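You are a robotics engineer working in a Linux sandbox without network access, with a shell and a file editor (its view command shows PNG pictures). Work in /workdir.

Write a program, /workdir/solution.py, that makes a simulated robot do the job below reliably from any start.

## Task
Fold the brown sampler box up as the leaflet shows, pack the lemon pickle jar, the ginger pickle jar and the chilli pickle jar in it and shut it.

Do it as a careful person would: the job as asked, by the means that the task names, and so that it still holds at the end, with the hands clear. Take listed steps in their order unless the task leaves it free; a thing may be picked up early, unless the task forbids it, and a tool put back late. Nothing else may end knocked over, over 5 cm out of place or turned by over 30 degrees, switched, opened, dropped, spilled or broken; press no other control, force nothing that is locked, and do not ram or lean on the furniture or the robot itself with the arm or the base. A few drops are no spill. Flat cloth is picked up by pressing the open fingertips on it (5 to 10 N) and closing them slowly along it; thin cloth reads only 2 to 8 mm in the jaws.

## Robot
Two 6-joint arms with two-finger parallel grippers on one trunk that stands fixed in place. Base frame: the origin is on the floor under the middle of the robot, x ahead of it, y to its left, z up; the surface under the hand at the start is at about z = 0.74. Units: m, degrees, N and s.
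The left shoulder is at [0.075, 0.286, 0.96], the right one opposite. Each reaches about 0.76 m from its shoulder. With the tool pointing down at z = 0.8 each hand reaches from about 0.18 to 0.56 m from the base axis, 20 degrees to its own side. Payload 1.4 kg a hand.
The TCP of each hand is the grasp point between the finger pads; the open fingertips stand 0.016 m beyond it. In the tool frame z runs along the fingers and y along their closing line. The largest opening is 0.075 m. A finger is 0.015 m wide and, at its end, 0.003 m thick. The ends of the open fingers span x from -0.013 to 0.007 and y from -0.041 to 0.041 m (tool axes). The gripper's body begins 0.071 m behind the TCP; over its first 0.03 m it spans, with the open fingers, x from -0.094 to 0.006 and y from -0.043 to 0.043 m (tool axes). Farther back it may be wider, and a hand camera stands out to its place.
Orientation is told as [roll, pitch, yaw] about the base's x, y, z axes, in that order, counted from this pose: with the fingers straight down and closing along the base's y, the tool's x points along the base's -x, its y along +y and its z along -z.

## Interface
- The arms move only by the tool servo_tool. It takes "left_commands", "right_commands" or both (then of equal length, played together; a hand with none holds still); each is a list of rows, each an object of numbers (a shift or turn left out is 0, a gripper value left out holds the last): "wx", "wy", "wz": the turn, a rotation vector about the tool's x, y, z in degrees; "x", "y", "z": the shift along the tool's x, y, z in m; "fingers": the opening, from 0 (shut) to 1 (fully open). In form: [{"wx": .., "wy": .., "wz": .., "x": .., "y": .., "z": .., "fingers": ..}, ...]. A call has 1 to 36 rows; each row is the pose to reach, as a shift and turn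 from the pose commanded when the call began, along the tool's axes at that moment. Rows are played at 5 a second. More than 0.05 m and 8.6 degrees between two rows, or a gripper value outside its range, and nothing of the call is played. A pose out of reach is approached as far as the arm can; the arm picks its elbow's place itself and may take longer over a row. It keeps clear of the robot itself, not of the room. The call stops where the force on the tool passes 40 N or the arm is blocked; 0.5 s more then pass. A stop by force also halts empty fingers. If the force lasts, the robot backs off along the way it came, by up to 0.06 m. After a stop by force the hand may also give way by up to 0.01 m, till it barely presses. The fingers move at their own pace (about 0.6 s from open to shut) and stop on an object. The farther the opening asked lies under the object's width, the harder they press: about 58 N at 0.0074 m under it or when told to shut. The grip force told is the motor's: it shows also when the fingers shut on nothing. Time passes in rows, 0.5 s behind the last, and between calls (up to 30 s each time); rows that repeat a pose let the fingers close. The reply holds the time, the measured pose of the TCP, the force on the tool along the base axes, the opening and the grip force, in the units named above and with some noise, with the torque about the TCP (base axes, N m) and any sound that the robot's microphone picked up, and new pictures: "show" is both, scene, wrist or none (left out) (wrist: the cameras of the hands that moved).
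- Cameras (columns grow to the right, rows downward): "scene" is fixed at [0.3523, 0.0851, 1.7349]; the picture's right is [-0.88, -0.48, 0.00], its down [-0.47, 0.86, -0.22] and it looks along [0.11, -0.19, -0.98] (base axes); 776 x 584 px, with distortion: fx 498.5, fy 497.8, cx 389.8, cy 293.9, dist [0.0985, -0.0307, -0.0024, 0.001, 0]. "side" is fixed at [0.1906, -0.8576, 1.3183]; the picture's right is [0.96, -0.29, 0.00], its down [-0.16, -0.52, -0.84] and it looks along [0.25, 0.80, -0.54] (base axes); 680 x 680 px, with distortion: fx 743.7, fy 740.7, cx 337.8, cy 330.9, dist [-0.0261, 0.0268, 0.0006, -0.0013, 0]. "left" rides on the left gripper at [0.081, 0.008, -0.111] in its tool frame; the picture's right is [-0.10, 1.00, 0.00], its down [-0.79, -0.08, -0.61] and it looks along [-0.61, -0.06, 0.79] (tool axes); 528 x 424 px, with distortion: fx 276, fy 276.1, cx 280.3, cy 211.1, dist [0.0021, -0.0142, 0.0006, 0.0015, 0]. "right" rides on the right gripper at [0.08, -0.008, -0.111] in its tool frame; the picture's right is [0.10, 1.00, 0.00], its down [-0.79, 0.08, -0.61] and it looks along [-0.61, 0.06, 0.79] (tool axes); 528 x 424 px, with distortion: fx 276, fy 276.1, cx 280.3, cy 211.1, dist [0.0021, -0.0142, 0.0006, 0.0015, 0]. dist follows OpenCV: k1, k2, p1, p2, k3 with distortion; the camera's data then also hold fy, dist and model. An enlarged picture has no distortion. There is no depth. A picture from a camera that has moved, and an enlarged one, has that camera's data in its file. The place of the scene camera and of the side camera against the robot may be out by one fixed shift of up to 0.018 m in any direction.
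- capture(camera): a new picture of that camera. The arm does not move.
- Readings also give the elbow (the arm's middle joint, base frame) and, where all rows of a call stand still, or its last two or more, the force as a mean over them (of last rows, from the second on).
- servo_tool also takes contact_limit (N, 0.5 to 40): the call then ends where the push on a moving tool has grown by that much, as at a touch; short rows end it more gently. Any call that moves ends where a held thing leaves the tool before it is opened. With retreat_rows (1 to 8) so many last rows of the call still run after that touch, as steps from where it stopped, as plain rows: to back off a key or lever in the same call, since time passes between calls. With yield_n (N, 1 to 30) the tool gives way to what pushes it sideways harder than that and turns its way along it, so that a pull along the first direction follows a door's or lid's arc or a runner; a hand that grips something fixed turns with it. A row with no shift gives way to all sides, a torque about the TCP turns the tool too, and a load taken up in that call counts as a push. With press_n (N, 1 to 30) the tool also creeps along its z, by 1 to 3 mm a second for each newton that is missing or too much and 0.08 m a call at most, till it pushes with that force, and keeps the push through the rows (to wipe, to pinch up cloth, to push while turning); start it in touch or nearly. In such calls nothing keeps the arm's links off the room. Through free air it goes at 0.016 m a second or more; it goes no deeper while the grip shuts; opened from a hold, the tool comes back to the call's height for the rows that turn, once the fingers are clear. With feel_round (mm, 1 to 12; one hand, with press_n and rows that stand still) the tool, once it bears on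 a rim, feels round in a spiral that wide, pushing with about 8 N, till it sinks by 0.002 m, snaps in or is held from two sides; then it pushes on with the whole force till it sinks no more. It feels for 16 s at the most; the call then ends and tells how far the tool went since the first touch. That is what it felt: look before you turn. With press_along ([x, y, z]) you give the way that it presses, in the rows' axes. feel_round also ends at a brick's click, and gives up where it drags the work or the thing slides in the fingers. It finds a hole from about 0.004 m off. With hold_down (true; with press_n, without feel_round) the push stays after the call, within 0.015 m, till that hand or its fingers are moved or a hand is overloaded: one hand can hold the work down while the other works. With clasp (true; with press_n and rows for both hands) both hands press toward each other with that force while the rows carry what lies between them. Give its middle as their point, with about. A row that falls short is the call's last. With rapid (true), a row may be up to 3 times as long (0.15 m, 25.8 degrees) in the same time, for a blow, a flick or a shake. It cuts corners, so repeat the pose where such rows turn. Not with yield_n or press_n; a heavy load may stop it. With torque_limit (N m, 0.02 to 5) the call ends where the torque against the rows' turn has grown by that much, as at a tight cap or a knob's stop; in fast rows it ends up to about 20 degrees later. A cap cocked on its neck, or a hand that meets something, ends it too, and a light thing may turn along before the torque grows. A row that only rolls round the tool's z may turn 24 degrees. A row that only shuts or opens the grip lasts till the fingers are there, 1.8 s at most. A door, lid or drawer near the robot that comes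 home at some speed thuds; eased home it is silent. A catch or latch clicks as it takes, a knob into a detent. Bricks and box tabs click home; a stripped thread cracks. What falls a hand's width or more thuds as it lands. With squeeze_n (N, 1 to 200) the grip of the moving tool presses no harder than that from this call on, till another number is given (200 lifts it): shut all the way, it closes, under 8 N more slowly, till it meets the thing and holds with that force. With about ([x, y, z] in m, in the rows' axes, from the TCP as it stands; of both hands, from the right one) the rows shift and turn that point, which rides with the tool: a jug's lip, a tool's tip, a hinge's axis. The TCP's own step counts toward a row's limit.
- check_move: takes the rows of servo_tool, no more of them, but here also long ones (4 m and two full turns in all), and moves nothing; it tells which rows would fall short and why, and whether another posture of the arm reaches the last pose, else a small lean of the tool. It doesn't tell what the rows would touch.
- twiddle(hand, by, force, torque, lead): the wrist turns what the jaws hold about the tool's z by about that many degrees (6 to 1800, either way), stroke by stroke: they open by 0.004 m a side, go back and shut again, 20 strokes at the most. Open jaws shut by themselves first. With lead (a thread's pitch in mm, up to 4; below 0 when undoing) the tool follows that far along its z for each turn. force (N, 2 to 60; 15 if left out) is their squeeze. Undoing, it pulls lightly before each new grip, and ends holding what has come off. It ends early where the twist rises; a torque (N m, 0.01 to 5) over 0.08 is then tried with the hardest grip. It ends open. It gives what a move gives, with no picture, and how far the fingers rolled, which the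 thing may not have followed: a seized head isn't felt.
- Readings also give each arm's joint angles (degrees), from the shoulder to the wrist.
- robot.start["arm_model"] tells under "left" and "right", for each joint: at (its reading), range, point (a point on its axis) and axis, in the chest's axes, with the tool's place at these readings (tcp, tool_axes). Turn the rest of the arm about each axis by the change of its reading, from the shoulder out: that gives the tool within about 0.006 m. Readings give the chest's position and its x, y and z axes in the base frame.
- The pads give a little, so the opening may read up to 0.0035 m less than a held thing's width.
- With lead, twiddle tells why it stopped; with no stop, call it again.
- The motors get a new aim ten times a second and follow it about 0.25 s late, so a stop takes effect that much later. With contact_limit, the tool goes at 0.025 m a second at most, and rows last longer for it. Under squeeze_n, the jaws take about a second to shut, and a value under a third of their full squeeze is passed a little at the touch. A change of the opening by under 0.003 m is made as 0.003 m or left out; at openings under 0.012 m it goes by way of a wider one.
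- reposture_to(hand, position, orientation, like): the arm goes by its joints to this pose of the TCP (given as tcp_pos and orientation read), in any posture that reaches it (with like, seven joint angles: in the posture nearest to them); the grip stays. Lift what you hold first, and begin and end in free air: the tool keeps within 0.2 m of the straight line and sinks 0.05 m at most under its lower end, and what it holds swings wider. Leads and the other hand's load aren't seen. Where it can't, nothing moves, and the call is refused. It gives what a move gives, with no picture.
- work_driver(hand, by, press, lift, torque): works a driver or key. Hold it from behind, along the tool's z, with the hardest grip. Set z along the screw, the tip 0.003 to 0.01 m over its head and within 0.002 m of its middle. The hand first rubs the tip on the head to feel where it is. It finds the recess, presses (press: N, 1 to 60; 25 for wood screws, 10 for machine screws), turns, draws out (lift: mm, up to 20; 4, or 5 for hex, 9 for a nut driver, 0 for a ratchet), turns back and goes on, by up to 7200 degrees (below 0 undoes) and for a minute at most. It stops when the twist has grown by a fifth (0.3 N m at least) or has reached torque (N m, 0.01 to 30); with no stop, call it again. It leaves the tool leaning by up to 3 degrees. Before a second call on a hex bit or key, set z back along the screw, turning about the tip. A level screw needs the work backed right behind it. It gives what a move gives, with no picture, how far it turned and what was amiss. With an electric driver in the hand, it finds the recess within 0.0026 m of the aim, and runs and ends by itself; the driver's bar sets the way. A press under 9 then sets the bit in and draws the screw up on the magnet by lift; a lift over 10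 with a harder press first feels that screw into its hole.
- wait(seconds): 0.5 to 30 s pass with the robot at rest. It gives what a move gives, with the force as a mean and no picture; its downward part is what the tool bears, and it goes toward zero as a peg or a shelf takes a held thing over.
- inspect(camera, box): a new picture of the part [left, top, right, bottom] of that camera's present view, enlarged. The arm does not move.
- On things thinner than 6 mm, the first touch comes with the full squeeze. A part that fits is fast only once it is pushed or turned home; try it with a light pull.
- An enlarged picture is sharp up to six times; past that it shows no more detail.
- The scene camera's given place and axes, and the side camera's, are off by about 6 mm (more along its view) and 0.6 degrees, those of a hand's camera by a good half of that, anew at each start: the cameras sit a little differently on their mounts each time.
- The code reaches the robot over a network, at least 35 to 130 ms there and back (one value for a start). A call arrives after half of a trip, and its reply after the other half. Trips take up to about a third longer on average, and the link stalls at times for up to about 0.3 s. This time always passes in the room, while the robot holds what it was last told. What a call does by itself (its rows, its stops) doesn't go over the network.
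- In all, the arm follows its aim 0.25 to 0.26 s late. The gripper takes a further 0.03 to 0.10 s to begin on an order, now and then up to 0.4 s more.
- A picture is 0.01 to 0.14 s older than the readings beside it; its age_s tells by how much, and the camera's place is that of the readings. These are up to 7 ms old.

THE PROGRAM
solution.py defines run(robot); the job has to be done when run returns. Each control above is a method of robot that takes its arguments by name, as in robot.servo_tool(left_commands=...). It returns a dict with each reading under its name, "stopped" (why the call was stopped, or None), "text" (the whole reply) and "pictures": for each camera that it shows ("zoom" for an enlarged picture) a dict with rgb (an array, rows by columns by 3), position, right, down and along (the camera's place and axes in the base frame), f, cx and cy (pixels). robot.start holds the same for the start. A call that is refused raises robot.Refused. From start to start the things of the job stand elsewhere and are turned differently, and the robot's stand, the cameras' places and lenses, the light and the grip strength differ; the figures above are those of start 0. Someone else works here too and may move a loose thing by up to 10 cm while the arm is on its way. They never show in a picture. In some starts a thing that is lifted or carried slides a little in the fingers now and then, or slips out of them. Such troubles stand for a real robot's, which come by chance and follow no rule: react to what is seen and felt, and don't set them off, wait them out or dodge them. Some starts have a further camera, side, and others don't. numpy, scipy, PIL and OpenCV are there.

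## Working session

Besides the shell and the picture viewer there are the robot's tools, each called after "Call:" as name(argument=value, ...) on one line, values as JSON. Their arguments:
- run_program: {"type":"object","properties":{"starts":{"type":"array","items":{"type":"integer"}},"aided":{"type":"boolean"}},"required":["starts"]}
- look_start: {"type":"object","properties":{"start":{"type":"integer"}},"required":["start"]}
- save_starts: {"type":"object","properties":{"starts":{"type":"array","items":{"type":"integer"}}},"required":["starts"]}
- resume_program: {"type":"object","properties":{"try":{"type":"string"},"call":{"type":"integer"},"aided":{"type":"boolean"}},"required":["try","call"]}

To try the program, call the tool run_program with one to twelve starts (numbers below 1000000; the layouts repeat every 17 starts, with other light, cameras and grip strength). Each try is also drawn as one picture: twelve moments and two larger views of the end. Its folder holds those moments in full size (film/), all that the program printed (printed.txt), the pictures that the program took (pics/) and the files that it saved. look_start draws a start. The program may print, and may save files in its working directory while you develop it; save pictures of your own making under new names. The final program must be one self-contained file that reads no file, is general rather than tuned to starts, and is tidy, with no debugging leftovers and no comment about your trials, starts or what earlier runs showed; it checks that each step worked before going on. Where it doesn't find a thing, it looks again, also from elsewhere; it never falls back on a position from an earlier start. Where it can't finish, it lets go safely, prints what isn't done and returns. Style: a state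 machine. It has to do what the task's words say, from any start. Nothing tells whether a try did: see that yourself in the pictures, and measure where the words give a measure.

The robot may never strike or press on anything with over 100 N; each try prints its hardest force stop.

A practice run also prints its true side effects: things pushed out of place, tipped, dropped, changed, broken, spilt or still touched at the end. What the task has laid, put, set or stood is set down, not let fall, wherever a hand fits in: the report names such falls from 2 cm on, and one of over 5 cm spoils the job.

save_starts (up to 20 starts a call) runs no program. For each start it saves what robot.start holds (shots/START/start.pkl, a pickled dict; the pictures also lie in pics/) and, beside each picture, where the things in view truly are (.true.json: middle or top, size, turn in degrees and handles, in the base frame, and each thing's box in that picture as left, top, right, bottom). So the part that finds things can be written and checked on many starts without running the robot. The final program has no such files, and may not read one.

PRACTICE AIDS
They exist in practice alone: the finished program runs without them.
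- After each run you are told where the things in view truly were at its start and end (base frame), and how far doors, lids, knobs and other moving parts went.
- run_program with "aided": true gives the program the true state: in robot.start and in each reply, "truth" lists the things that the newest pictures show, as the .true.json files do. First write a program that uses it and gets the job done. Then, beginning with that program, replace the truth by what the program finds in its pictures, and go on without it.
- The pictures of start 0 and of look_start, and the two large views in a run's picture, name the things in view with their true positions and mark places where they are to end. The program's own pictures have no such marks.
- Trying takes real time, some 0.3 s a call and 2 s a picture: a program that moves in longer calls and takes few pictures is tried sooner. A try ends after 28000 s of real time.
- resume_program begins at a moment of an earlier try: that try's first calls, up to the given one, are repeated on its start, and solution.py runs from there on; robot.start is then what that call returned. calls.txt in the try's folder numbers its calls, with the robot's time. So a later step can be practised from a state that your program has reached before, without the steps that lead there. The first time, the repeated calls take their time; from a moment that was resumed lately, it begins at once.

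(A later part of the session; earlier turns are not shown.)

```bash
cd /workdir; wc -l src/*.py; cat mk.sh
```

```text
  116 src/dev.py
   29 src/dry.py
  179 src/m0_geo.py
  121 src/m1_box.py
  257 src/m2_see.py
  390 src/m3_rig.py
  266 src/m4_hands.py
  453 src/m5_job.py
   37 src/m6_run.py
 1848 total
#!/bin/bash
# mk.sh [dev settings] ; "final" builds without the harness
cd /workdir; python3 - "$1" <<'P'
import sys,glob
parts=[open(f).read().strip('\n') for f in sorted(glob.glob('src/m[0-9]*.py'))]
s='\n\n\n'.join(parts[:-1])+'\n\n'+parts[-1]+'\n'
if sys.argv[1]!='final': s+=open('src/dev.py').read()+sys.argv[1]+'\n'
open('solution.py','w').write(s); compile(s,'solution.py','exec')
P
```

```bash
cd /workdir; cat src/m5_job.py
```

```text
# ---------------------------------------------------------------- the job

# Where the box is worked on (x, y, heading), so that both arms reach the part in hand.
EAR_PLACE = (0.39, -0.042, 55)
ROLL_PLACE = (0.335, -0.125, 53)
TIP_PLACE = (0.41, -0.03, 48)
WING_PLACE = (0.415, -0.03, 60)
SHUT_PLACE = (0.396, -0.028, 75)
POCKETS = ((33, -10), (-32, -40), (-32, 20))


class Job(Hands):
    """The state machine: each state does one step, checks it and names the next state."""

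    def survey(self):
        for hand in HANDS:
            self.rest(hand)
        self.search(np.arange(-180, 180, 5))
        self.see_jars('scene')
        for hand, views in (('right', ((40, 0, 35), (20, 20, -35))), ('left', ((60, 20, 35), (90, 30, -35)))):
            for u, v, lean in views:
                tip = self.tracker.box.point((u, v, 130))
                tip[:2] = np.clip(tip[:2], (0.34, -0.07), (0.42, 0.05))
                R = facing(self.arms[hand].radial(tip), 15) @ rot([1, 0, 0], lean * 0.6) @ rot(UP, lean)
                self.travel(hand, Aim(tip, R, 75))
                self.see_jars(hand)
            self.rest(hand)
        return self.clear_table

    def swept(self, *places):
        """The points of the table that the box, as it is now, passes over on its way to these places."""
        surface = self.tracker.surface()
        return cKDTree(np.vstack([lying(*at).point(surface)[:, :2] for place in places for at in self.way_to(place)]))

    def clear_table(self):
        """Moves those jars aside that stand where the blank is going to be worked on."""
        for _ in range(5):
            self.find_jars(LIDS)
            swept = self.swept(EAR_PLACE, ROLL_PLACE)
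            in_the_way = [jar for jar in LIDS if swept.query(self.tracker.jar(jar)[:2])[0] < 0.031]
            if not in_the_way:
                return self.side_walls
            for jar in sorted(in_the_way, key=lambda jar: -self.tracker.jar(jar)[:2].sum()):
                self.shift_jar(jar, swept)
            for hand in HANDS:
                self.rest(hand)
        raise Trouble('the jars stay in the way')

    # ---- side walls

    def side_walls(self):
        """Chooses a wall that is still to be raised, and the place on it where the right hand has most room."""
        todo = [s for s in (-1, 1) if SIDES[s] + ' wall' not in self.done]
        if not todo:
            return self.back_ears
        planner, options = self.planner('right', 74), []
        for top, u, s in itertools.product((145, 135), (0, -25, 25, -50, 50), todo):
            crease = self.side(s, u)
            aims = [crease.finger(np.array([-14, 0, z]), 87, 74) for z in (60, 0)] + [self.clawing(crease, np.zeros(3), top + 3, 45)]
            room = min(25, planner.rate(aims, ignore=('table', 'card')))
            options.append((room - (145 - top) + self.tracker.angle(SIDES[s] + ' wall'), s, u, top))
        room, *self.hook = max(options, key=lambda option: option[0])
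        if room < 0 and len(todo) == 2:
            return self.pull_blank
        require(room > -30, 'the side wall is out of reach')
        return self.claw_wall

    def pull_blank(self):
        """Draws the flat blank closer, with both fingertips on the table behind its far edge or its front edge."""
        def behind(pitch, gap, z, newtons=0):
            tip = self.tracker.box.point(np.add(edge, np.multiply(outward, gap)) + UP * z)
            return Aim(tip, facing(bearing(self.tracker.box.axes @ outward), pitch), 75, -UP * newtons)

        offset = self.tracker.box.local(lying(*EAR_PLACE).origin)
        edge, outward = min((((-72, -131, 0), (0, -1, 0)), ((192.6, 0, 0), (1, 0, 0))), key=lambda option: offset @ option[1])
        stroke = np.clip(-offset @ outward, 30, 130)
        ways = [(hand, pitch) for pitch in (10, 20, 30, 40) for hand in ('right', 'left') if self.planner(hand, 75).rate(
            [behind(pitch, 24, 60), behind(pitch, 24, 0), behind(pitch, -stroke, 0)], ignore=('table', 'card', 'leaflet', 'arm')) > 3]
        require(ways, 'the blank is out of reach')
        hand, pitch = ways[0]
        self.approach(hand, lambda: behind(pitch, 18, 60), 'scene')
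        self.go(hand, [behind(pitch, 18, z) for z in (25, 12, 6, 2)] + [behind(pitch, 18, 1, 4)] * 2)
        level = self.tracker.box.local(self.arms[hand].pose.tip)[2]
        self.go(hand, [behind(pitch, gap, level, 3) for gap in steps(18, 6 - stroke, 6)] + [behind(pitch, 10 - stroke, z) for z in (level, 15, 70)])
        self.tracker.put(*self.tracker.box.point(np.multiply(outward, -stroke))[:2], self.tracker.heading, 12)
        self.locate('scene', hand)
        self.rest(hand)
        return self.clear_table

    @staticmethod
    def clawing(crease, tip, lean, gap):
        """The jaws shut on a wall's width, the inner finger pressed into the crease; less so, once the wall has risen."""
        k = ramp(lean, 105, 140)
        return crease.finger(tip, lean, gap, 0, force=-way(90 + 14 * k) * (27 - 5 * k))

    def claw_wall(self):
        """One finger stands in the crease, the other hooks the wall's edge, and the hand leans inward. The wall
        keeps half of that bend; once it stands steeply enough, the closing jaws turn it upright between them."""
        def stand(x, z, gap, newtons=0, lean=86.5):
            return crease.finger(np.array([x, 0, z]), lean, gap, force=-UP * newtons)._replace(at=None)

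        def inner_tip():
            return crease.local(arm.pose.tip) - way(86.5 - 90) * arm.width / 2

        (s, u, top), arm = self.hook, self.arms['right']
        wall = SIDES[s] + ' wall'
        if self.tracker.angle(wall) < 5:
            self.approach('right', lambda: self.side(s, u).finger(np.array([-14, 0, 60]), 86.5, 73.5), 'scene')
        else:
            self.approach('right', lambda: self.side(s, u).finger(np.array([-14, 0, 40]), 86.5, 73.5))
        crease = self.side(s, u)
        self.go('right', [stand(-14, z, 73.5) for z in (25, 12, 6, 3)] + [stand(-14, 2, 73.5, n) for n in (5, 10, 10)])
        level = inner_tip()[2]
        self.go('right', [stand(-10, level, 61.5, 12)] + [stand(-3, level, 49.5, n) for n in (12, 12, 27, 27)])
        self.tracker.loosen(2, **{wall: 15})
        self.squeeze('right', 24)
        if arm.width < 8:
            return self.bend_wall
        width, tip = arm.width, inner_tip()
        self.go('right', [self.clawing(crease, tip, lean, width) for lean in [88.5] + steps(88.5, top, 6) + [top] * 2])
        held = arm.width > width - 12
        self.go('right', [crease.finger(tip, top, 57.5, force=-UP * 10)] * 2 + [crease.finger(tip + UP * 5, top, 59.5)]
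                + [crease.finger(tip + (-9, 0, 8), lean, 68) for lean in steps(top, 86.5)] + [stand(-14, 40, 73.5)], squeeze_n=200)
        self.tracker.expect(wall, self.tracker.angle(wall) / 2 + 26 * held, 12)
        return self.claw_wall

    def bend_wall(self):
        """Pinches the upright wall and bends it far enough inward that it stays up."""
        s, u, _ = self.hook
        wall, crease = SIDES[s] + ' wall', self.side(s, u)
        self.go('right', [crease.astride(88, 14, 3), crease.astride(88, 14, 15)], squeeze_n=200)
        self.pinch('right', crease.astride(88, 0, 15), 1, 4.5, f'the {wall}')
        self.tracker.expect(wall, 86, 3)
        self.tracker.loosen(4)
        self.locate('right')
        self.carry('right', EAR_PLACE)
        crease = self.side(s, self.tracker.box.local(self.arms['right'].pose.tip)[0])
        self.go('right', [crease.astride(angle, 0, 15) for angle in steps(88, 138)])
        self.rig.wait(12)
        require(self.arms['right'].width > 1, f'the {wall} slipped out of the jaws')
        self.go('right', [crease.astride(angle, 0, 15) for angle in steps(138, 82)] + [crease.astride(82, 30, r) for r in (17, 25, 95)])
        self.tracker.expect(wall, 72, 7)
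        self.tracker.loosen(4)
        self.locate('right', 'scene')
        require(self.tracker.angle(wall) > 62, f'the {wall} does not stay up')
        self.done.add(wall)
        return self.side_walls

    # ---- ears

    def back_ears(self):
        self.rest('right')
        self.hold_down('left', 165, 20, 25)
        for s in (1, -1):
            self.fold_ear('right', s, 'back')
        self.lift_off('left')
        return self.front_ears

    def front_ears(self):
        if 'near front ear' not in self.done:
            self.rest('left')
            self.take_far_wall()
            self.go('right', [self.arms['right'].pose._replace(force=-UP * 12)])
            self.fold_ear('left', 1, 'front')
            self.rest('left')
            self.go('right', [self.arms['right'].pose])
            self.carry('right', ROLL_PLACE)
            self.let_go('right')
        self.hold_down('left', 170, 55, 25)
        self.fold_ear('right', -1, 'front')
        self.lift_off('left')
        return self.roll_front

    def fold_ear(self, hand, s, end):
        ear = f'{SIDES[s]} {end} ear'
        if ear not in self.done:
            self.approach(hand, lambda: self.ear_aims(s, end)[0])
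            self.go(hand, self.ear_aims(s, end))
            self.tracker.expect(ear, 90 if end == 'back' else 80, 8)
            self.tracker.loosen(2, **{SIDES[s] + ' wall': 3})
            self.locate(hand, 'scene')
            require(self.tracker.angle(ear) > (84 if end == 'back' else 62), f'the {ear} does not stay in')
            self.done.add(ear)

    def ear_aims(self, s, end):
        """One finger stays outside the side wall while the other sweeps the ear round and squeezes it against the wall."""
        back, wall = end == 'back', self.tracker.angle(SIDES[s] + ' wall')
        crease, beyond = self.side(s, -83.2 if back else 83.2), ALONG * (1 if back else -1)

        def finger(along, inside, pitch, height=24, gap=None, force=None):
            tip = way(wall) * height + way(wall + 90) * inside + beyond * along
            return crease.finger(tip, 86, max(0, inside + 12) if gap is None else gap, pitch=pitch, force=force)

        def sweep(angle, height=24):
            c, n = cs(angle)
            pitch = 28 * ramp(angle, 30, 100) if back else 14 - 10 * ramp(angle, 30, 110)
            push = (way(wall + 90) * c - beyond * n) * 2.5 * ramp(angle, 0, 60)
            return finger(40 * c + (14 if back else 8) * ramp(angle, 0, 70), 40 * n - 12 * max(c, -0.2), pitch, height, force=push)

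        aims = [sweep(-15, 75), sweep(-15, 45)] + [sweep(angle) for angle in [-15] + steps(-15, 150 if back else 138, 10)]
        if back:
            return aims + [finger(-30, 20, 28), finger(-41, 12, 28)] + [finger(-41, 4.5, 28, gap=6)._replace(opening=0)] * 5 \
                + [finger(-41, 14, 28)] * 2 + [finger(-41, 14, 25, 55), finger(-35, 14, 15, 80)]
        return aims + [aims[-1]] * 4 + [finger(-27, 30, 4), finger(-27, 30, 8, 50), finger(-27, 30, 14, 75)]

    # ---- front wall

    def roll_front(self):
        def behind(front, roll, lean, gap=0):
            """The inner finger behind the inner wall, with the front wall at one angle and the roll at another."""
            tip = way(front) * 49.1 + way(front + roll / 2) * 6.9 + way(front + roll) * 33 + way(front + roll - 90) * 3
            return self.front(25).finger(tip, lean, gap, pitch=16)

        def beside(angle, up=0):
            """The shut fingers outside the near wall, which has to stand as upright as it can for its ear to be caught."""
            return self.side(1, 45).jaws(way(angle) * 38 + way(angle - 90) * 5 + UP * up, min(angle, 86) / 2 + 40, 0)

        def low(u, z):
            return self.front(25).jaws((u - 86.5, 0, z - HALF), 47, 0, 18)

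        self.take_far_wall()
        self.carry('right', ROLL_PLACE)
        self.approach('left', lambda: beside(40, 45))
        self.go('left', [beside(40)] + [beside(angle) for angle in steps(40, 96) + [96] * 3 + steps(96, 55, 3)] + [beside(40), beside(40, 45)])
        self.tracker.expect('near wall', 73, 4)
        self.approach('left', lambda: low(205, 70))
        grip = self.arms['right'].pose
        self.go('right', [raised(grip, 28)], pace=0.25)
        self.go('left', [low(212, 40), low(210, 10), low(175, 8)])
        self.go('right', [raised(grip, 14), grip, self.on_far_wall(88, 0), self.on_far_wall(88, 0, force=-UP * 15)], pace=0.3)
        self.go('left', [behind(a, a / 4, 47 + a * 0.13) for a in steps(5, 90, 7)])
        self.go('left', [behind(90, roll, 60, min(65, (roll - 22) * 1.2)) for roll in steps(22, 90)])
        self.go('left', [behind(90, 90 + 45 * k, 60 + 25 * k, 65 - 28 * k) for k in np.linspace(0, 1, 8)])
        self.go('left', [behind(90, 135 + 40 * k, 85 + 5 * k, 37 - 24 * k) for k in np.linspace(0, 1, 8)])
        self.pinch('left', Aim(), 7.5, 12, 'the rolled front wall')
        self.pinching.add('left')
        for name, angle in (('front', 90), ('top', 72), ('inner', 108), ('near wall', 89), ('far wall', 89), ('near front ear', 90), ('far front ear', 90)):
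            self.tracker.expect(name, angle, 2)
        self.go('right', [self.on_far_wall(88, 0)])
        self.let_go('right')
        return self.lock_front

    def lock_front(self):
        """The left hand keeps the roll together while the right fingertips press its tabs into the slots."""
        def on_top(z, newtons=0):
            return self.tracker.box.aim((81.5, -48, z), (0, 0.1, -1), (-1, 0, 0), 0, -UP * newtons)

        self.locate('left')
        self.go('left', [self.on_roll(25, 20, 12, 16)] * 2 + [self.on_roll(42, 22, 12, 35)])
        self.squeeze('left', 10)
        self.tracker.loosen(2)
        self.approach('right', lambda: on_top(85))
        self.rig.heard = ''
        self.go('right', [on_top(z) for z in (66, 60, 56)] + [on_top(53, n) for n in (4, 8, 12)])
        for newtons in (18, 24, 29, 34):
            self.go('right', [on_top(52, newtons - 3), on_top(52, newtons), on_top(52, newtons)])
            if 'click' in self.rig.heard:
                break
        self.go('right', [on_top(55), on_top(100)])
        require('click' in self.rig.heard, 'the tabs did not click into their slots')
        self.tracker.expect('top', 80, 0.5)
        self.tracker.expect('inner', 100, 0.5)
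        self.rest('right')
        self.let_go('left')
        return self.back_wall

    # ---- back wall, wings and flap

    def back_wall(self):
        """Creases the lid and then the back wall by tipping the tray over them while they lie on the table."""
        self.take_front_wall()
        self.carry('left', TIP_PLACE)
        box, aim_for = self.tracker.box, self.grip_on_box('left')

        def tipped(angle, hinge, newtons=0):
            c, s = cs(angle)
            axes, edge = box.axes @ rot(ALONG, -angle), box.point((hinge + (83 - hinge) * (1 - c) + 30 * s, 0, 0))
            return aim_for(Frame(edge - axes[:, 0] * hinge / 1000, axes))._replace(force=-UP * newtons, at=edge - box.axes[:, 0] * (135.4 + hinge) / 1000)

        self.go('left', [tipped(a, -135.4, 2 * ramp(a, 0, 30)) for a in steps(0, 94, 5) + [94] * 4 + steps(94, 0, 6)])
        self.go('left', [tipped(a, -86.5, 6 * ramp(a, 0, 25)) for a in steps(0, 88, 5) + [88] * 4]
                + [tipped(a, -86.5, 2 * ramp(a, 40, 88)) for a in steps(88, 0, 6)])
        require(self.arms['left'].width > 7, 'the box slipped out of the jaws')
        self.tracker.expect('back', 42, 6)
        self.tracker.expect('lid', 45, 8)
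        self.tracker.loosen(4)
        self.locate('scene', 'left')
        require(self.tracker.angle('back') > 25, 'the back wall does not stay up')
        return self.wings

    def lid(self, slope=None):
        """The frame of the lid as it stands, or as it would stand if it were pushed to this slope."""
        back, lid = self.tracker.angle('back'), self.tracker.angle('lid')
        change = 0 if slope is None else slope - back - lid
        return self.tracker.panel('lid', back=back + 0.25 * change, lid=lid + 0.75 * change)

    def slope(self):
        return self.tracker.angle('back') + self.tracker.angle('lid')

    def wings(self):
        self.take_front_wall()
        self.carry('left', WING_PLACE)
        for s in SIDES:
            wing = SIDES[s] + ' wing'
            if self.tracker.angle(wing) < 50:
                self.bend_wing(s)
            for _ in range(3):
                if wing not in self.done:
                    self.squeeze_wing(s)
            require(wing in self.done, f'the {wing} does not stay in')
        return self.flap

    def bend_wing(self, s):
        wing = SIDES[s] + ' wing'

        def on_wing(angle, opening, slope=70, out=0):
            tip = self.lid(slope).crease((-257, s * 77, 0), (0, s, 0), (-1, 0, 0)).point(way(angle) * 20)
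            crease = self.lid(70).crease((-257, s * 77, 0), (0, s, 0), (-1, 0, 0))
            return withdrawn(crease.aim(np.zeros(3), -ALONG, -way(angle), opening)._replace(tip=tip), out)

        self.approach('right', lambda: on_wing(self.tracker.angle(wing), 60, self.slope(), 70))
        angle, slope = self.tracker.angle(wing), self.slope()
        self.go('right', [on_wing(angle, 60, slope)] + [on_wing(angle, 60 - 45 * k, slope + (70 - slope) * k) for k in (0.3, 0.6, 1)])
        self.pinch('right', on_wing(angle, 0), 1, 4.5, f'the {wing}')
        self.go('right', [on_wing(a, 0) for a in steps(angle, 138) + [138] * 2 + steps(138, 75)] + [on_wing(75, 16)] * 2 + [on_wing(75, 25, out=70)])
        self.tracker.expect(wing, 72, 8)
        self.tracker.loosen(2, back=5, lid=7)
        self.locate('scene', 'right')
        require(self.tracker.angle(wing) > 50, f'the {wing} does not stay bent')

    def squeeze_wing(self, s):
        """One finger stays behind the lid while the other sweeps the wing over and squeezes it flat against the lid."""
        wing = SIDES[s] + ' wing'

        def astride(v, inner, outer, newtons=0, out=0):
            aim = self.lid(min(self.slope(), 78)).aim((0, 0, 0), (1, 0, 0), (0, -s, 0), inner - outer, (0, -s * newtons, 0))
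            return aim._replace(tip=self.lid().point((-253 - out, s * v, (inner + outer) / 2)))

        self.approach('right', lambda: astride(112, 33, -20, out=80))
        self.go('right', [astride(112, 33, -20)])
        self.go('right', [astride(*step) for step in ((90, 33, -20, 1), (78, 33, -16, 3), (66, 30, -12, 3.5), (56, 26, -8, 3.5),
                                                     (50, 19, -5, 3), (45, 13, -3, 2), (40, 11, -3, 2))], pace=0.25)
        self.go('right', [astride(40, 4.5, -1.5)._replace(opening=0)] * 8)
        flat = 2 < self.arms['right'].width < 9
        self.go('right', [astride(56, 15, -10), astride(80, 30, -15), astride(104, 30, -15), astride(104, 30, -15, out=90)])
        self.tracker.expect(wing, 91 if flat else 80, 4)
        self.tracker.loosen(2, back=3, lid=5)
        self.locate('scene', 'right')
        if flat and self.tracker.angle(wing) > 86:
            self.done.add(wing)

    def flap(self):
        def on_flap(slope, lean, opening, out=0):
            return withdrawn(self.lid(slope).crease((-298.4, 25, 0), (-1, 0, 0), ALONG).astride(lean - slope, opening, 18, 25), out)

        def standing(opening, out=0):
            return on_flap(self.slope(), self.slope() + self.tracker.angle('flap') - 8, opening, out)

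        self.take_front_wall()
        self.rest('right')
        self.carry('left', SHUT_PLACE)
        if self.tracker.angle('flap') < 55:
            self.approach('right', lambda: standing(70, 55))
            self.go('right', [standing(70), standing(40), standing(12)])
            lean = 68 + self.tracker.angle('flap')
            self.pinch('right', on_flap(68, lean, 0), 1, 4.5, 'the flap')
            self.go('right', [on_flap(*at, 0) for at in np.vstack([np.linspace((68, lean), (22, 160), 12), np.linspace((22, 160), (45, 120), 6)])]
                    + [on_flap(45, 120, 20)] * 2 + [on_flap(45, 120, 30, 60)])
            self.tracker.expect('flap', 70, 7)
            self.tracker.loosen(2, back=5, lid=9)
            self.rest('right')
            self.locate('scene', 'left')
            require(self.tracker.angle('flap') > 55, 'the flap does not stay bent')
        self.let_go('left')
        return self.pack

    # ---- jars and lid

    def packed(self, jar):
        return np.abs(self.tracker.box.local(self.tracker.jar(jar))[:2]).max() < 68

    def pack(self):
        for hand in HANDS:
            self.rest(hand)
        self.find_jars([jar for jar in LIDS if jar not in self.done])
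        for _ in range(8):
            outside = [jar for jar in LIDS if not self.packed(jar)]
            if not outside:
                return self.shut
            taken = [self.tracker.box.local(self.tracker.jar(jar))[:2] for jar in LIDS if jar not in outside]
            pocket = max(POCKETS, key=lambda pocket: min([50] + [np.linalg.norm(other - pocket) for other in taken]))
            target = self.tracker.box.point((*pocket, 3)), self.tracker.heading - 90
            moves = [(move.pitch, jar, move) for jar in outside if (move := self.plan_move(jar, [target]))]
            if moves:
                self.pack_jar(*min(moves)[1:])
            else:
                self.shift_jar(max(outside, key=lambda jar: self.grasps(jar)[:1]), self.swept(SHUT_PLACE))
        raise Trouble('the jars do not stay in the box')

    def pack_jar(self, jar, move):
        if self.pick(jar, move):
            self.set_down(jar, move)
            self.tracker.loosen(1)
            require(jar in self.see_jars(move.hand) | self.see_jars('scene') and self.packed(jar), f'the {jar} jar is not in the box')
            self.done.add(jar)

    def shut(self):
        """The right hand raises the back wall and brings the lid down; the left tucks the flap in and presses the lid home."""
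        def at_back(u, z, lean=16, newtons=0):
            crease = self.tracker.box.crease((-86.5, 0, HALF), (-1, 0, 0), ALONG)
            return crease.finger(np.array([-86.5 - u, 0, z - HALF]), lean, -75, pitch=8, force=unit([-1, 0, -0.3]) * newtons)

        def at_front(u, z, lean=50, force=None):
            return self.front().jaws((u - 86.5, 0, z - HALF), lean, 0, 22, force)

        def at_flap(gape, angle, out=0, newtons=0):
            u, _, z = (-86.5, 0, 50.4) + way(gape) * 163 + way(gape - angle) * 25 + way(gape - angle + 90) * (HALF + out)
            return at_front(u, z, 40, -unit([1, 0, 0.15]) * newtons)

        self.approach('left', lambda: at_front(125, 80))
        self.go('left', [at_front(115, 44), at_front(87, 44)], pace=0.5)
        self.tracker.loosen(1)
        self.approach('right', lambda: at_back(-210, 25, 26))
        self.go('right', [at_back(-180, 11, 19)] + [at_back(u, z) for u, z in ((-160, 11), (-140, 11), (-122, 11), (-119, 19), (-116, 27))])
        push = ((-112, 31, 2), (-108, 33, 3), (-104, 34, 4), (-100, 34, 5), (-96, 34, 6), (-92, 34, 7), (-88, 34, 7), (-88, 34, 7))
        self.rig.move({'left': [at_front(87, 44, force=np.array([-n, 0, 0])) for _, _, n in push],
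                       'right': [at_back(u, z, 16, n) for u, z, n in push]})
        self.go('right', [at_back(-88, 34, lean, 6) for lean in steps(16, 56, 5)])
        self.go('left', [at_front(u, 44) for u in (92, 100, 125)] + [at_front(135, 60)])
        self.tracker.expect('back', 89, 2)
        self.tracker.expect('lid', 70, 7)
        self.tracker.loosen(6, flap=4)
        self.locate('left', 'scene')
        gape, flap = 180 - self.slope(), self.tracker.angle('flap')
        require(gape < 32 and min(self.tracker.angle(SIDES[s] + ' wing') for s in SIDES) > 75, 'the wings did not go in')
        self.go('left', [at_front(120, 100, 48), at_flap(gape, flap, 15), at_flap(gape, flap, 2)]
                + [at_flap(gape, angle, 0, min(4, (angle - flap) / 9)) for angle in steps(flap, 108)]
                + [at_flap(angle, 108 - (gape - angle) / 4, 0, 4) for angle in steps(gape, 12, 4)])
        self.go('right', [at_back(-88, 34, lean, 3) for lean in steps(56, 68, 4)])
        self.go('left', [at_front(100, 66, 40), at_front(105, 110, 60), at_front(62, 110, 70)]
                + [at_front(62, z, 70) for z in (90, 80, 70, 62, 56, 53)] + [at_front(62, 53, 70, -UP * 8)] * 2)
        self.rig.move({'left': [at_front(62, 80, 70), at_front(130, 130, 70)], 'right': [at_back(-100, 45, 66), at_back(-140, 80, 60)]})
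        return self.inspect

    def inspect(self):
        for hand in HANDS:
            self.rest(hand)
        for name, angle in (('back', 88), ('lid', 90), ('flap', 88)):
            self.tracker.expect(name, angle, 4)
        self.tracker.loosen(4)
        self.locate('scene')
        require(self.slope() > 172, 'the lid does not stay shut')
        return None
```

```bash
cd /workdir; cat src/m0_geo.py src/m1_box.py
```

```text
"""Folds the sampler box in the leaflet's order, packs the three jars and shuts the lid.

Lengths are metres in the base frame and millimetres in the box frame (u towards the front
wall, v towards the near side wall, z up from the table). Angles are degrees unless noted.
"""
import collections
import itertools
import math
import re

import cv2
import numpy as np
from scipy.spatial import cKDTree
from scipy.spatial.transform import Rotation

HANDS = ('left', 'right')
UP = np.array([0.0, 0.0, 1.0])
ALONG = np.array([0.0, 1.0, 0.0])
DOWN = np.diag([-1.0, 1.0, -1.0])
TABLE = 0.74
TIP = 0.016
RAD = math.pi / 180


# ---------------------------------------------------------------- geometry

def unit(v):
    v = np.asarray(v, float)
    return v / np.linalg.norm(v, axis=-1, keepdims=True)


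def cs(angle):
    return math.cos(angle * RAD), math.sin(angle * RAD)


def turn(vector):
    """Rotation matrix of a rotation vector in radians."""
    return cv2.Rodrigues(np.array(vector, float))[0]


def rot(axis, angle):
    return turn(unit(axis) * angle * RAD)


def rotvec(R):
    return Rotation.from_matrix(R).as_rotvec()


def frame(z, x):
    """Tool axes with the fingers along z and the camera towards x."""
    z = unit(z)
    x = unit(np.asarray(x, float) - z * (z @ x))
    return np.stack([x, np.cross(z, x), z], 1)


def facing(azimuth, pitch=0):
    """Tool pointing down, camera behind it, fingers pitched forward towards the azimuth."""
    return rot(UP, azimuth) @ rot([0, 1, 0], -pitch) @ DOWN


def steps(a, b, d=8):
    return list(np.linspace(a, b, int(math.ceil(abs(b - a) / d)) + 1))[1:]


def skew(v):
    return np.array([[0, -v[2], v[1]], [v[2], 0, -v[0]], [-v[1], v[0], 0]])


def bearing(v):
    return math.degrees(math.atan2(v[1], v[0]))


# A pose of the point midway between the fingertips, with the opening in mm and the force
# that the hand is to exert at a point (at the fingertips unless given).
Aim = collections.namedtuple('Aim', 'tip R opening force at', defaults=(None,) * 5)


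class Frame:
    """Axes at a point of the room, in which places are told in millimetres."""

    def __init__(self, origin, axes):
        self.origin, self.axes = np.asarray(origin, float), np.asarray(axes, float)

    def point(self, p):
        return self.origin + np.asarray(p, float) @ self.axes.T / 1000

    def local(self, X):
        return (X - self.origin) @ self.axes * 1000

    def aim(self, tip, fingers, camera, opening=None, force=None, at=None):
        return Aim(self.point(tip), frame(self.axes @ fingers, self.axes @ camera), opening,
                   None if force is None else self.axes @ force, None if at is None else self.point(at))

    def crease(self, point, outward, camera):
        return Crease(self.point(point), self.axes @ np.array([outward, camera, UP], float).T)


def way(angle):
    """Direction of a panel that is folded up by this angle, in the axes of its crease."""
    c, s = cs(angle)
    return np.array([c, 0, s])


class Crease(Frame):
    """Axes at a crease: outward, along it towards the hand's camera, and towards the inside face."""

    def jaws(self, tip, angle, opening, pitch=0, force=None, at=None):
        """The jaws parallel to a panel at this angle, pitched over towards the camera."""
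        c, s = cs(pitch)
        return self.aim(tip, -way(angle) * c - ALONG * s, ALONG, opening, force, at)

    def astride(self, angle, opening, radius, pitch=0, force=None):
        return self.jaws(way(angle) * radius, angle, opening, pitch, force)

    def finger(self, tip, angle, gap, opening=None, pitch=0, force=None):
        """The same, told by the tip of the finger on the inside (gap > 0) or on the outside (gap < 0)."""
        opening = abs(gap) if opening is None else opening
        return self.jaws(tip + way(angle - 90) * gap / 2, angle, opening, pitch, force, tip)


def lying(x, y, heading):
    """The frame of the box when it lies at this place."""
    return Frame([x, y, TABLE], rot(UP, heading))


class Chain:
    """Forward and inverse kinematics of one arm, from the robot's own arm model."""
    JOINTS = [0, 1, 3, 4, 5, 6]

    def __init__(self, model, chest):
        self.zero = np.array(model['at'])[self.JOINTS] * RAD
        self.limits = np.array(model['range'])[self.JOINTS] * RAD
        self.points = np.array(model['point'])[self.JOINTS] + chest
        self.axes = unit(np.array(model['axis'])[self.JOINTS])
        self.skews = np.array([skew(axis) for axis in self.axes])
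        u, _, v = np.linalg.svd(np.array(model['tool_axes']).T)
        self.tool = u @ v
        self.tip = np.array(model['tcp']) + chest + self.tool[:, 2] * TIP

    def forward(self, q):
        """Fingertips, tool axes and each joint's point and axis; q may be a stack of postures."""
        d = (q - self.zero)[..., None, None]
        turns = np.eye(3) + np.sin(d) * self.skews + (1 - np.cos(d)) * (self.skews @ self.skews)
        R, t, points, axes = np.eye(3) + 0 * d[..., 0, :, :], 0, [], []
        for i in range(6):
            points.append(R @ self.points[i] + t)
            axes.append(R @ self.axes[i])
            R = R @ turns[..., i, :, :]
            t = points[-1] - R @ self.points[i]
        return R @ self.tip + t, R @ self.tool, np.stack(points, -2), np.stack(axes, -2)

    def jacobian(self, q):
        tip, R, points, axes = self.forward(q)
        return tip, R, np.vstack([np.cross(axes, tip - points).T, axes.T])

    def inverse(self, tip, R, q=None):
        """Joint angles for a pose and their least distance to a limit (negative: not reachable)."""
        if q is None:
            azimuth = bearing(tip - R[:, 2] * 0.17 - self.points[0]) * RAD * np.sign(self.axes[0][2])
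            for roll in (0, -1.3, 1.3):
                found = self.inverse(tip, R, [azimuth, 0.6, 1.7, 0.5, 1.57, roll])
                if found[1] > -20:
                    break
            return found
        q = np.array(q, float)
        for _ in range(25):
            reached, axes, J = self.jacobian(q)
            error = np.r_[tip - reached, 0.2 * rotvec(R @ axes.T)]
            if np.linalg.norm(error) < 1e-4:
                break
            J[3:] *= 0.2
            dq = np.linalg.solve(J.T @ J + 1e-4 * np.eye(6), J.T @ error)
            q += dq * min(1, 0.4 / np.abs(dq).max())
            q[2] = max(q[2], 0.01)
        q = (q + math.pi) % (2 * math.pi) - math.pi
        return q, self.margin(q) if np.linalg.norm(error) < 1e-3 else -99

    def margin(self, q):
        return np.minimum(q - self.limits[:, 0], self.limits[:, 1] - q).min() / RAD

# ---------------------------------------------------------------- the carton

def mirrored(half):
    return half + [(u, -v) for u, v in reversed(half)]


def blank():
    """Panels of the flat blank: name -> (parent, point on the crease, way outward, outline)."""
    panels = {
        'base': (None, (0, 0), (1, 0), mirrored([(86.5, 81.5), (-86.5, 81.5)])),
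        'front': ('base', (86.5, 0), (1, 0), mirrored([(135.6, 81.5), (86.5, 81.5)])),
        'top': ('front', (135.6, 0), (1, 0), mirrored([(142.5, 79), (135.6, 79)])),
        'inner': ('top', (142.5, 0), (1, 0), mirrored([(189, 28), (192.6, 30), (192.6, 60), (189, 62), (189, 78), (142.5, 78)])),
        'back': ('base', (-86.5, 0), (-1, 0), mirrored([(-86.5, 81.5), (-135.4, 81.5)])),
        'lid': ('back', (-135.4, 0), (-1, 0), mirrored([(-135.4, 77), (-298.4, 77)])),
        'flap': ('lid', (-298.4, 0), (-1, 0), mirrored([(-298.4, 71), (-338, 61)])),
    }
    for s, side in SIDES.items():
        def out(points):
            return [(u, s * v) for u, v in points]
        panels[side + ' wall'] = ('base', (0, s * 81.5), (0, s), out([(83.2, 81.5), (83.2, 131), (-83.2, 131), (-83.2, 81.5)]))
        panels[side + ' front ear'] = (side + ' wall', (83.2, 0), (1, 0), out([(83.2, 84), (141, 84), (141, 120), (119, 130), (83.2, 130)]))
        panels[side + ' back ear'] = (side + ' wall', (-83.2, 0), (-1, 0), out([(-83.2, 84), (-140, 84), (-140, 120), (-119, 130), (-83.2, 130)]))
        panels[side + ' wing'] = ('lid', (0, s * 77), (0, s), out([(-140.4, 77), (-144.4, 89), (-153.4, 99), (-166.4, 108), (-184.4, 117), (-276, 117), (-291, 77)]))
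    return panels


SIDES = {1: 'near', -1: 'far'}
PANELS = blank()
NAMES = list(PANELS)
SLOTS = [[(75, s * 26.5), (80.7, s * 26.5), (80.7, s * 63.3), (75, s * 63.3)] for s in SIDES]
HALF = 1.5


def unfold(angles):
    """Rotation and shift of each panel, from the flat blank's mid plane to the box frame."""
    Rs, ts = [np.eye(3)], [np.array([0, 0, HALF])]
    for name, angle in zip(NAMES[1:], angles):
        parent, point, (ou, ov), _ = PANELS[name]
        i, point, Q = NAMES.index(parent), np.array([*point, 0.0]), turn([ov * angle, -ou * angle, 0])
        ts.append(ts[i] + Rs[i] @ (point - Q @ point))
        Rs.append(Rs[i] @ Q)
    return np.array(Rs), np.array(ts)


class Outline:
    """Points along all cuts and creases of the blank, and a map that names the panel at a flat point."""
    ORIGIN = np.array([350, 140])

    def __init__(self, spacing=5.0):
        self.map = np.full((560, 1120), -1, np.int16)
        for i, name in enumerate(NAMES):
            cv2.fillPoly(self.map, [self.cell(PANELS[name][3])], i)
        cv2.fillPoly(self.map, [self.cell(slot) for slot in SLOTS], -1)
        rows = []
        for i, corners in [(i, PANELS[name][3]) for i, name in enumerate(NAMES)] + [(0, slot) for slot in SLOTS]:
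            corners = np.array(corners, float)
            for a, b in zip(corners, np.roll(corners, -1, 0)):
                n = int(np.linalg.norm(b - a) / spacing)
                out = unit([b[1] - a[1], a[0] - b[0]]) if n else None
                for k in range(n):
                    p = a + (b - a) * (k + 0.5) / n
                    out = out if self.panel_at(p - out * 1.5) == i else -out
                    j = self.panel_at(p + out)
                    joined = j >= 0 and PANELS[name][0] == NAMES[j]
                    if joined or j < 0 or PANELS[NAMES[j]][0] != name:
                        rows.append([i, j if joined else -1, *p, 0, *out, 0])
        rows = np.array(rows)
        self.panel, self.parent = rows[:, 0].astype(int), rows[:, 1].astype(int)
        self.point, self.out = rows[:, 2:5], rows[:, 5:8]
        grid = np.stack(np.meshgrid(np.arange(-340, 200, 7.0), np.arange(-133, 134, 7.0), 0), -1).reshape(-1, 3)
        self.cloud = np.vstack([grid[self.panel_at(grid) >= 0], self.point])
        self.cloud_panel = np.r_[self.panel_at(grid)[self.panel_at(grid) >= 0], self.panel]

    def cell(self, p):
        return np.round((np.clip(np.array(p)[..., :2], (-349, -139), (209, 139)) + self.ORIGIN) * 2).astype(np.int32)

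    def panel_at(self, p):
        ij = self.cell(p)
        return self.map[ij[..., 1], ij[..., 0]]

    def surface(self, angles):
        """Points all over the card, in the box frame."""
        Rs, ts = unfold(angles)
        return np.einsum('nij,nj->ni', Rs[self.cloud_panel], self.cloud) + ts[self.cloud_panel]

    def depths(self, Rs, ts, eye, targets):
        """Where the rays from the eye to the targets meet each panel (1: at the target; inf: not at all)."""
        found = []
        for i, (R, t) in enumerate(zip(Rs, ts)):
            e, d = (eye - t) @ R, (targets - eye) @ R
            k = -e[2] / np.where(np.abs(d[:, 2]) < 1e-9, 1e-9, d[:, 2])
            found.append(np.where((k > 0) & (self.panel_at(e + d * k[:, None]) == i), k, np.inf))
        return np.array(found)

    def visible(self, angles, eye):
        """The edges seen from the eye: panel, flat point, way along, way out, and whether card lies behind."""
        Rs, ts = unfold(angles)
        R, n = Rs[self.panel], np.arange(len(self.panel))
        X = np.einsum('nij,nj->ni', R, self.point) + ts[self.panel]
        out, normal, ray = np.einsum('nij,nj->ni', R, self.out), R[:, :, 2], unit(eye - X)
        along = np.cross(normal, out)
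        across = unit(np.cross(along, ray))
        across *= np.sign((across * out).sum(1) + 1e-9)[:, None]
        seen_from, crease = (normal * ray).sum(1), self.parent >= 0
        other = Rs[self.parent][:, :, 2]
        contour = crease & (seen_from * (other * ray).sum(1) < 0)
        X += np.where(contour[:, None], across, normal * np.sign(seen_from)[:, None]) * HALF
        ok = ~crease | contour | ((normal * other).sum(1) < 0.8)
        reach = np.linalg.norm(eye - X, axis=1)
        for shift in (-2.5, 2.5):
            k = self.depths(Rs, ts, eye, X + across * shift)
            k[self.panel, n] = np.inf
            k[self.parent[crease], n[crease]] = np.inf
            ok &= (1 - k.min(0)) * reach < 3
        k = self.depths(Rs, ts, eye, X + across * 5)
        backed = np.isfinite(k).any(0) | (crease & ~contour)
        flat = np.einsum('nji,nj->ni', R, X - ts[self.panel])
        return self.panel[ok], flat[ok], along[ok], across[ok], backed[ok]
```

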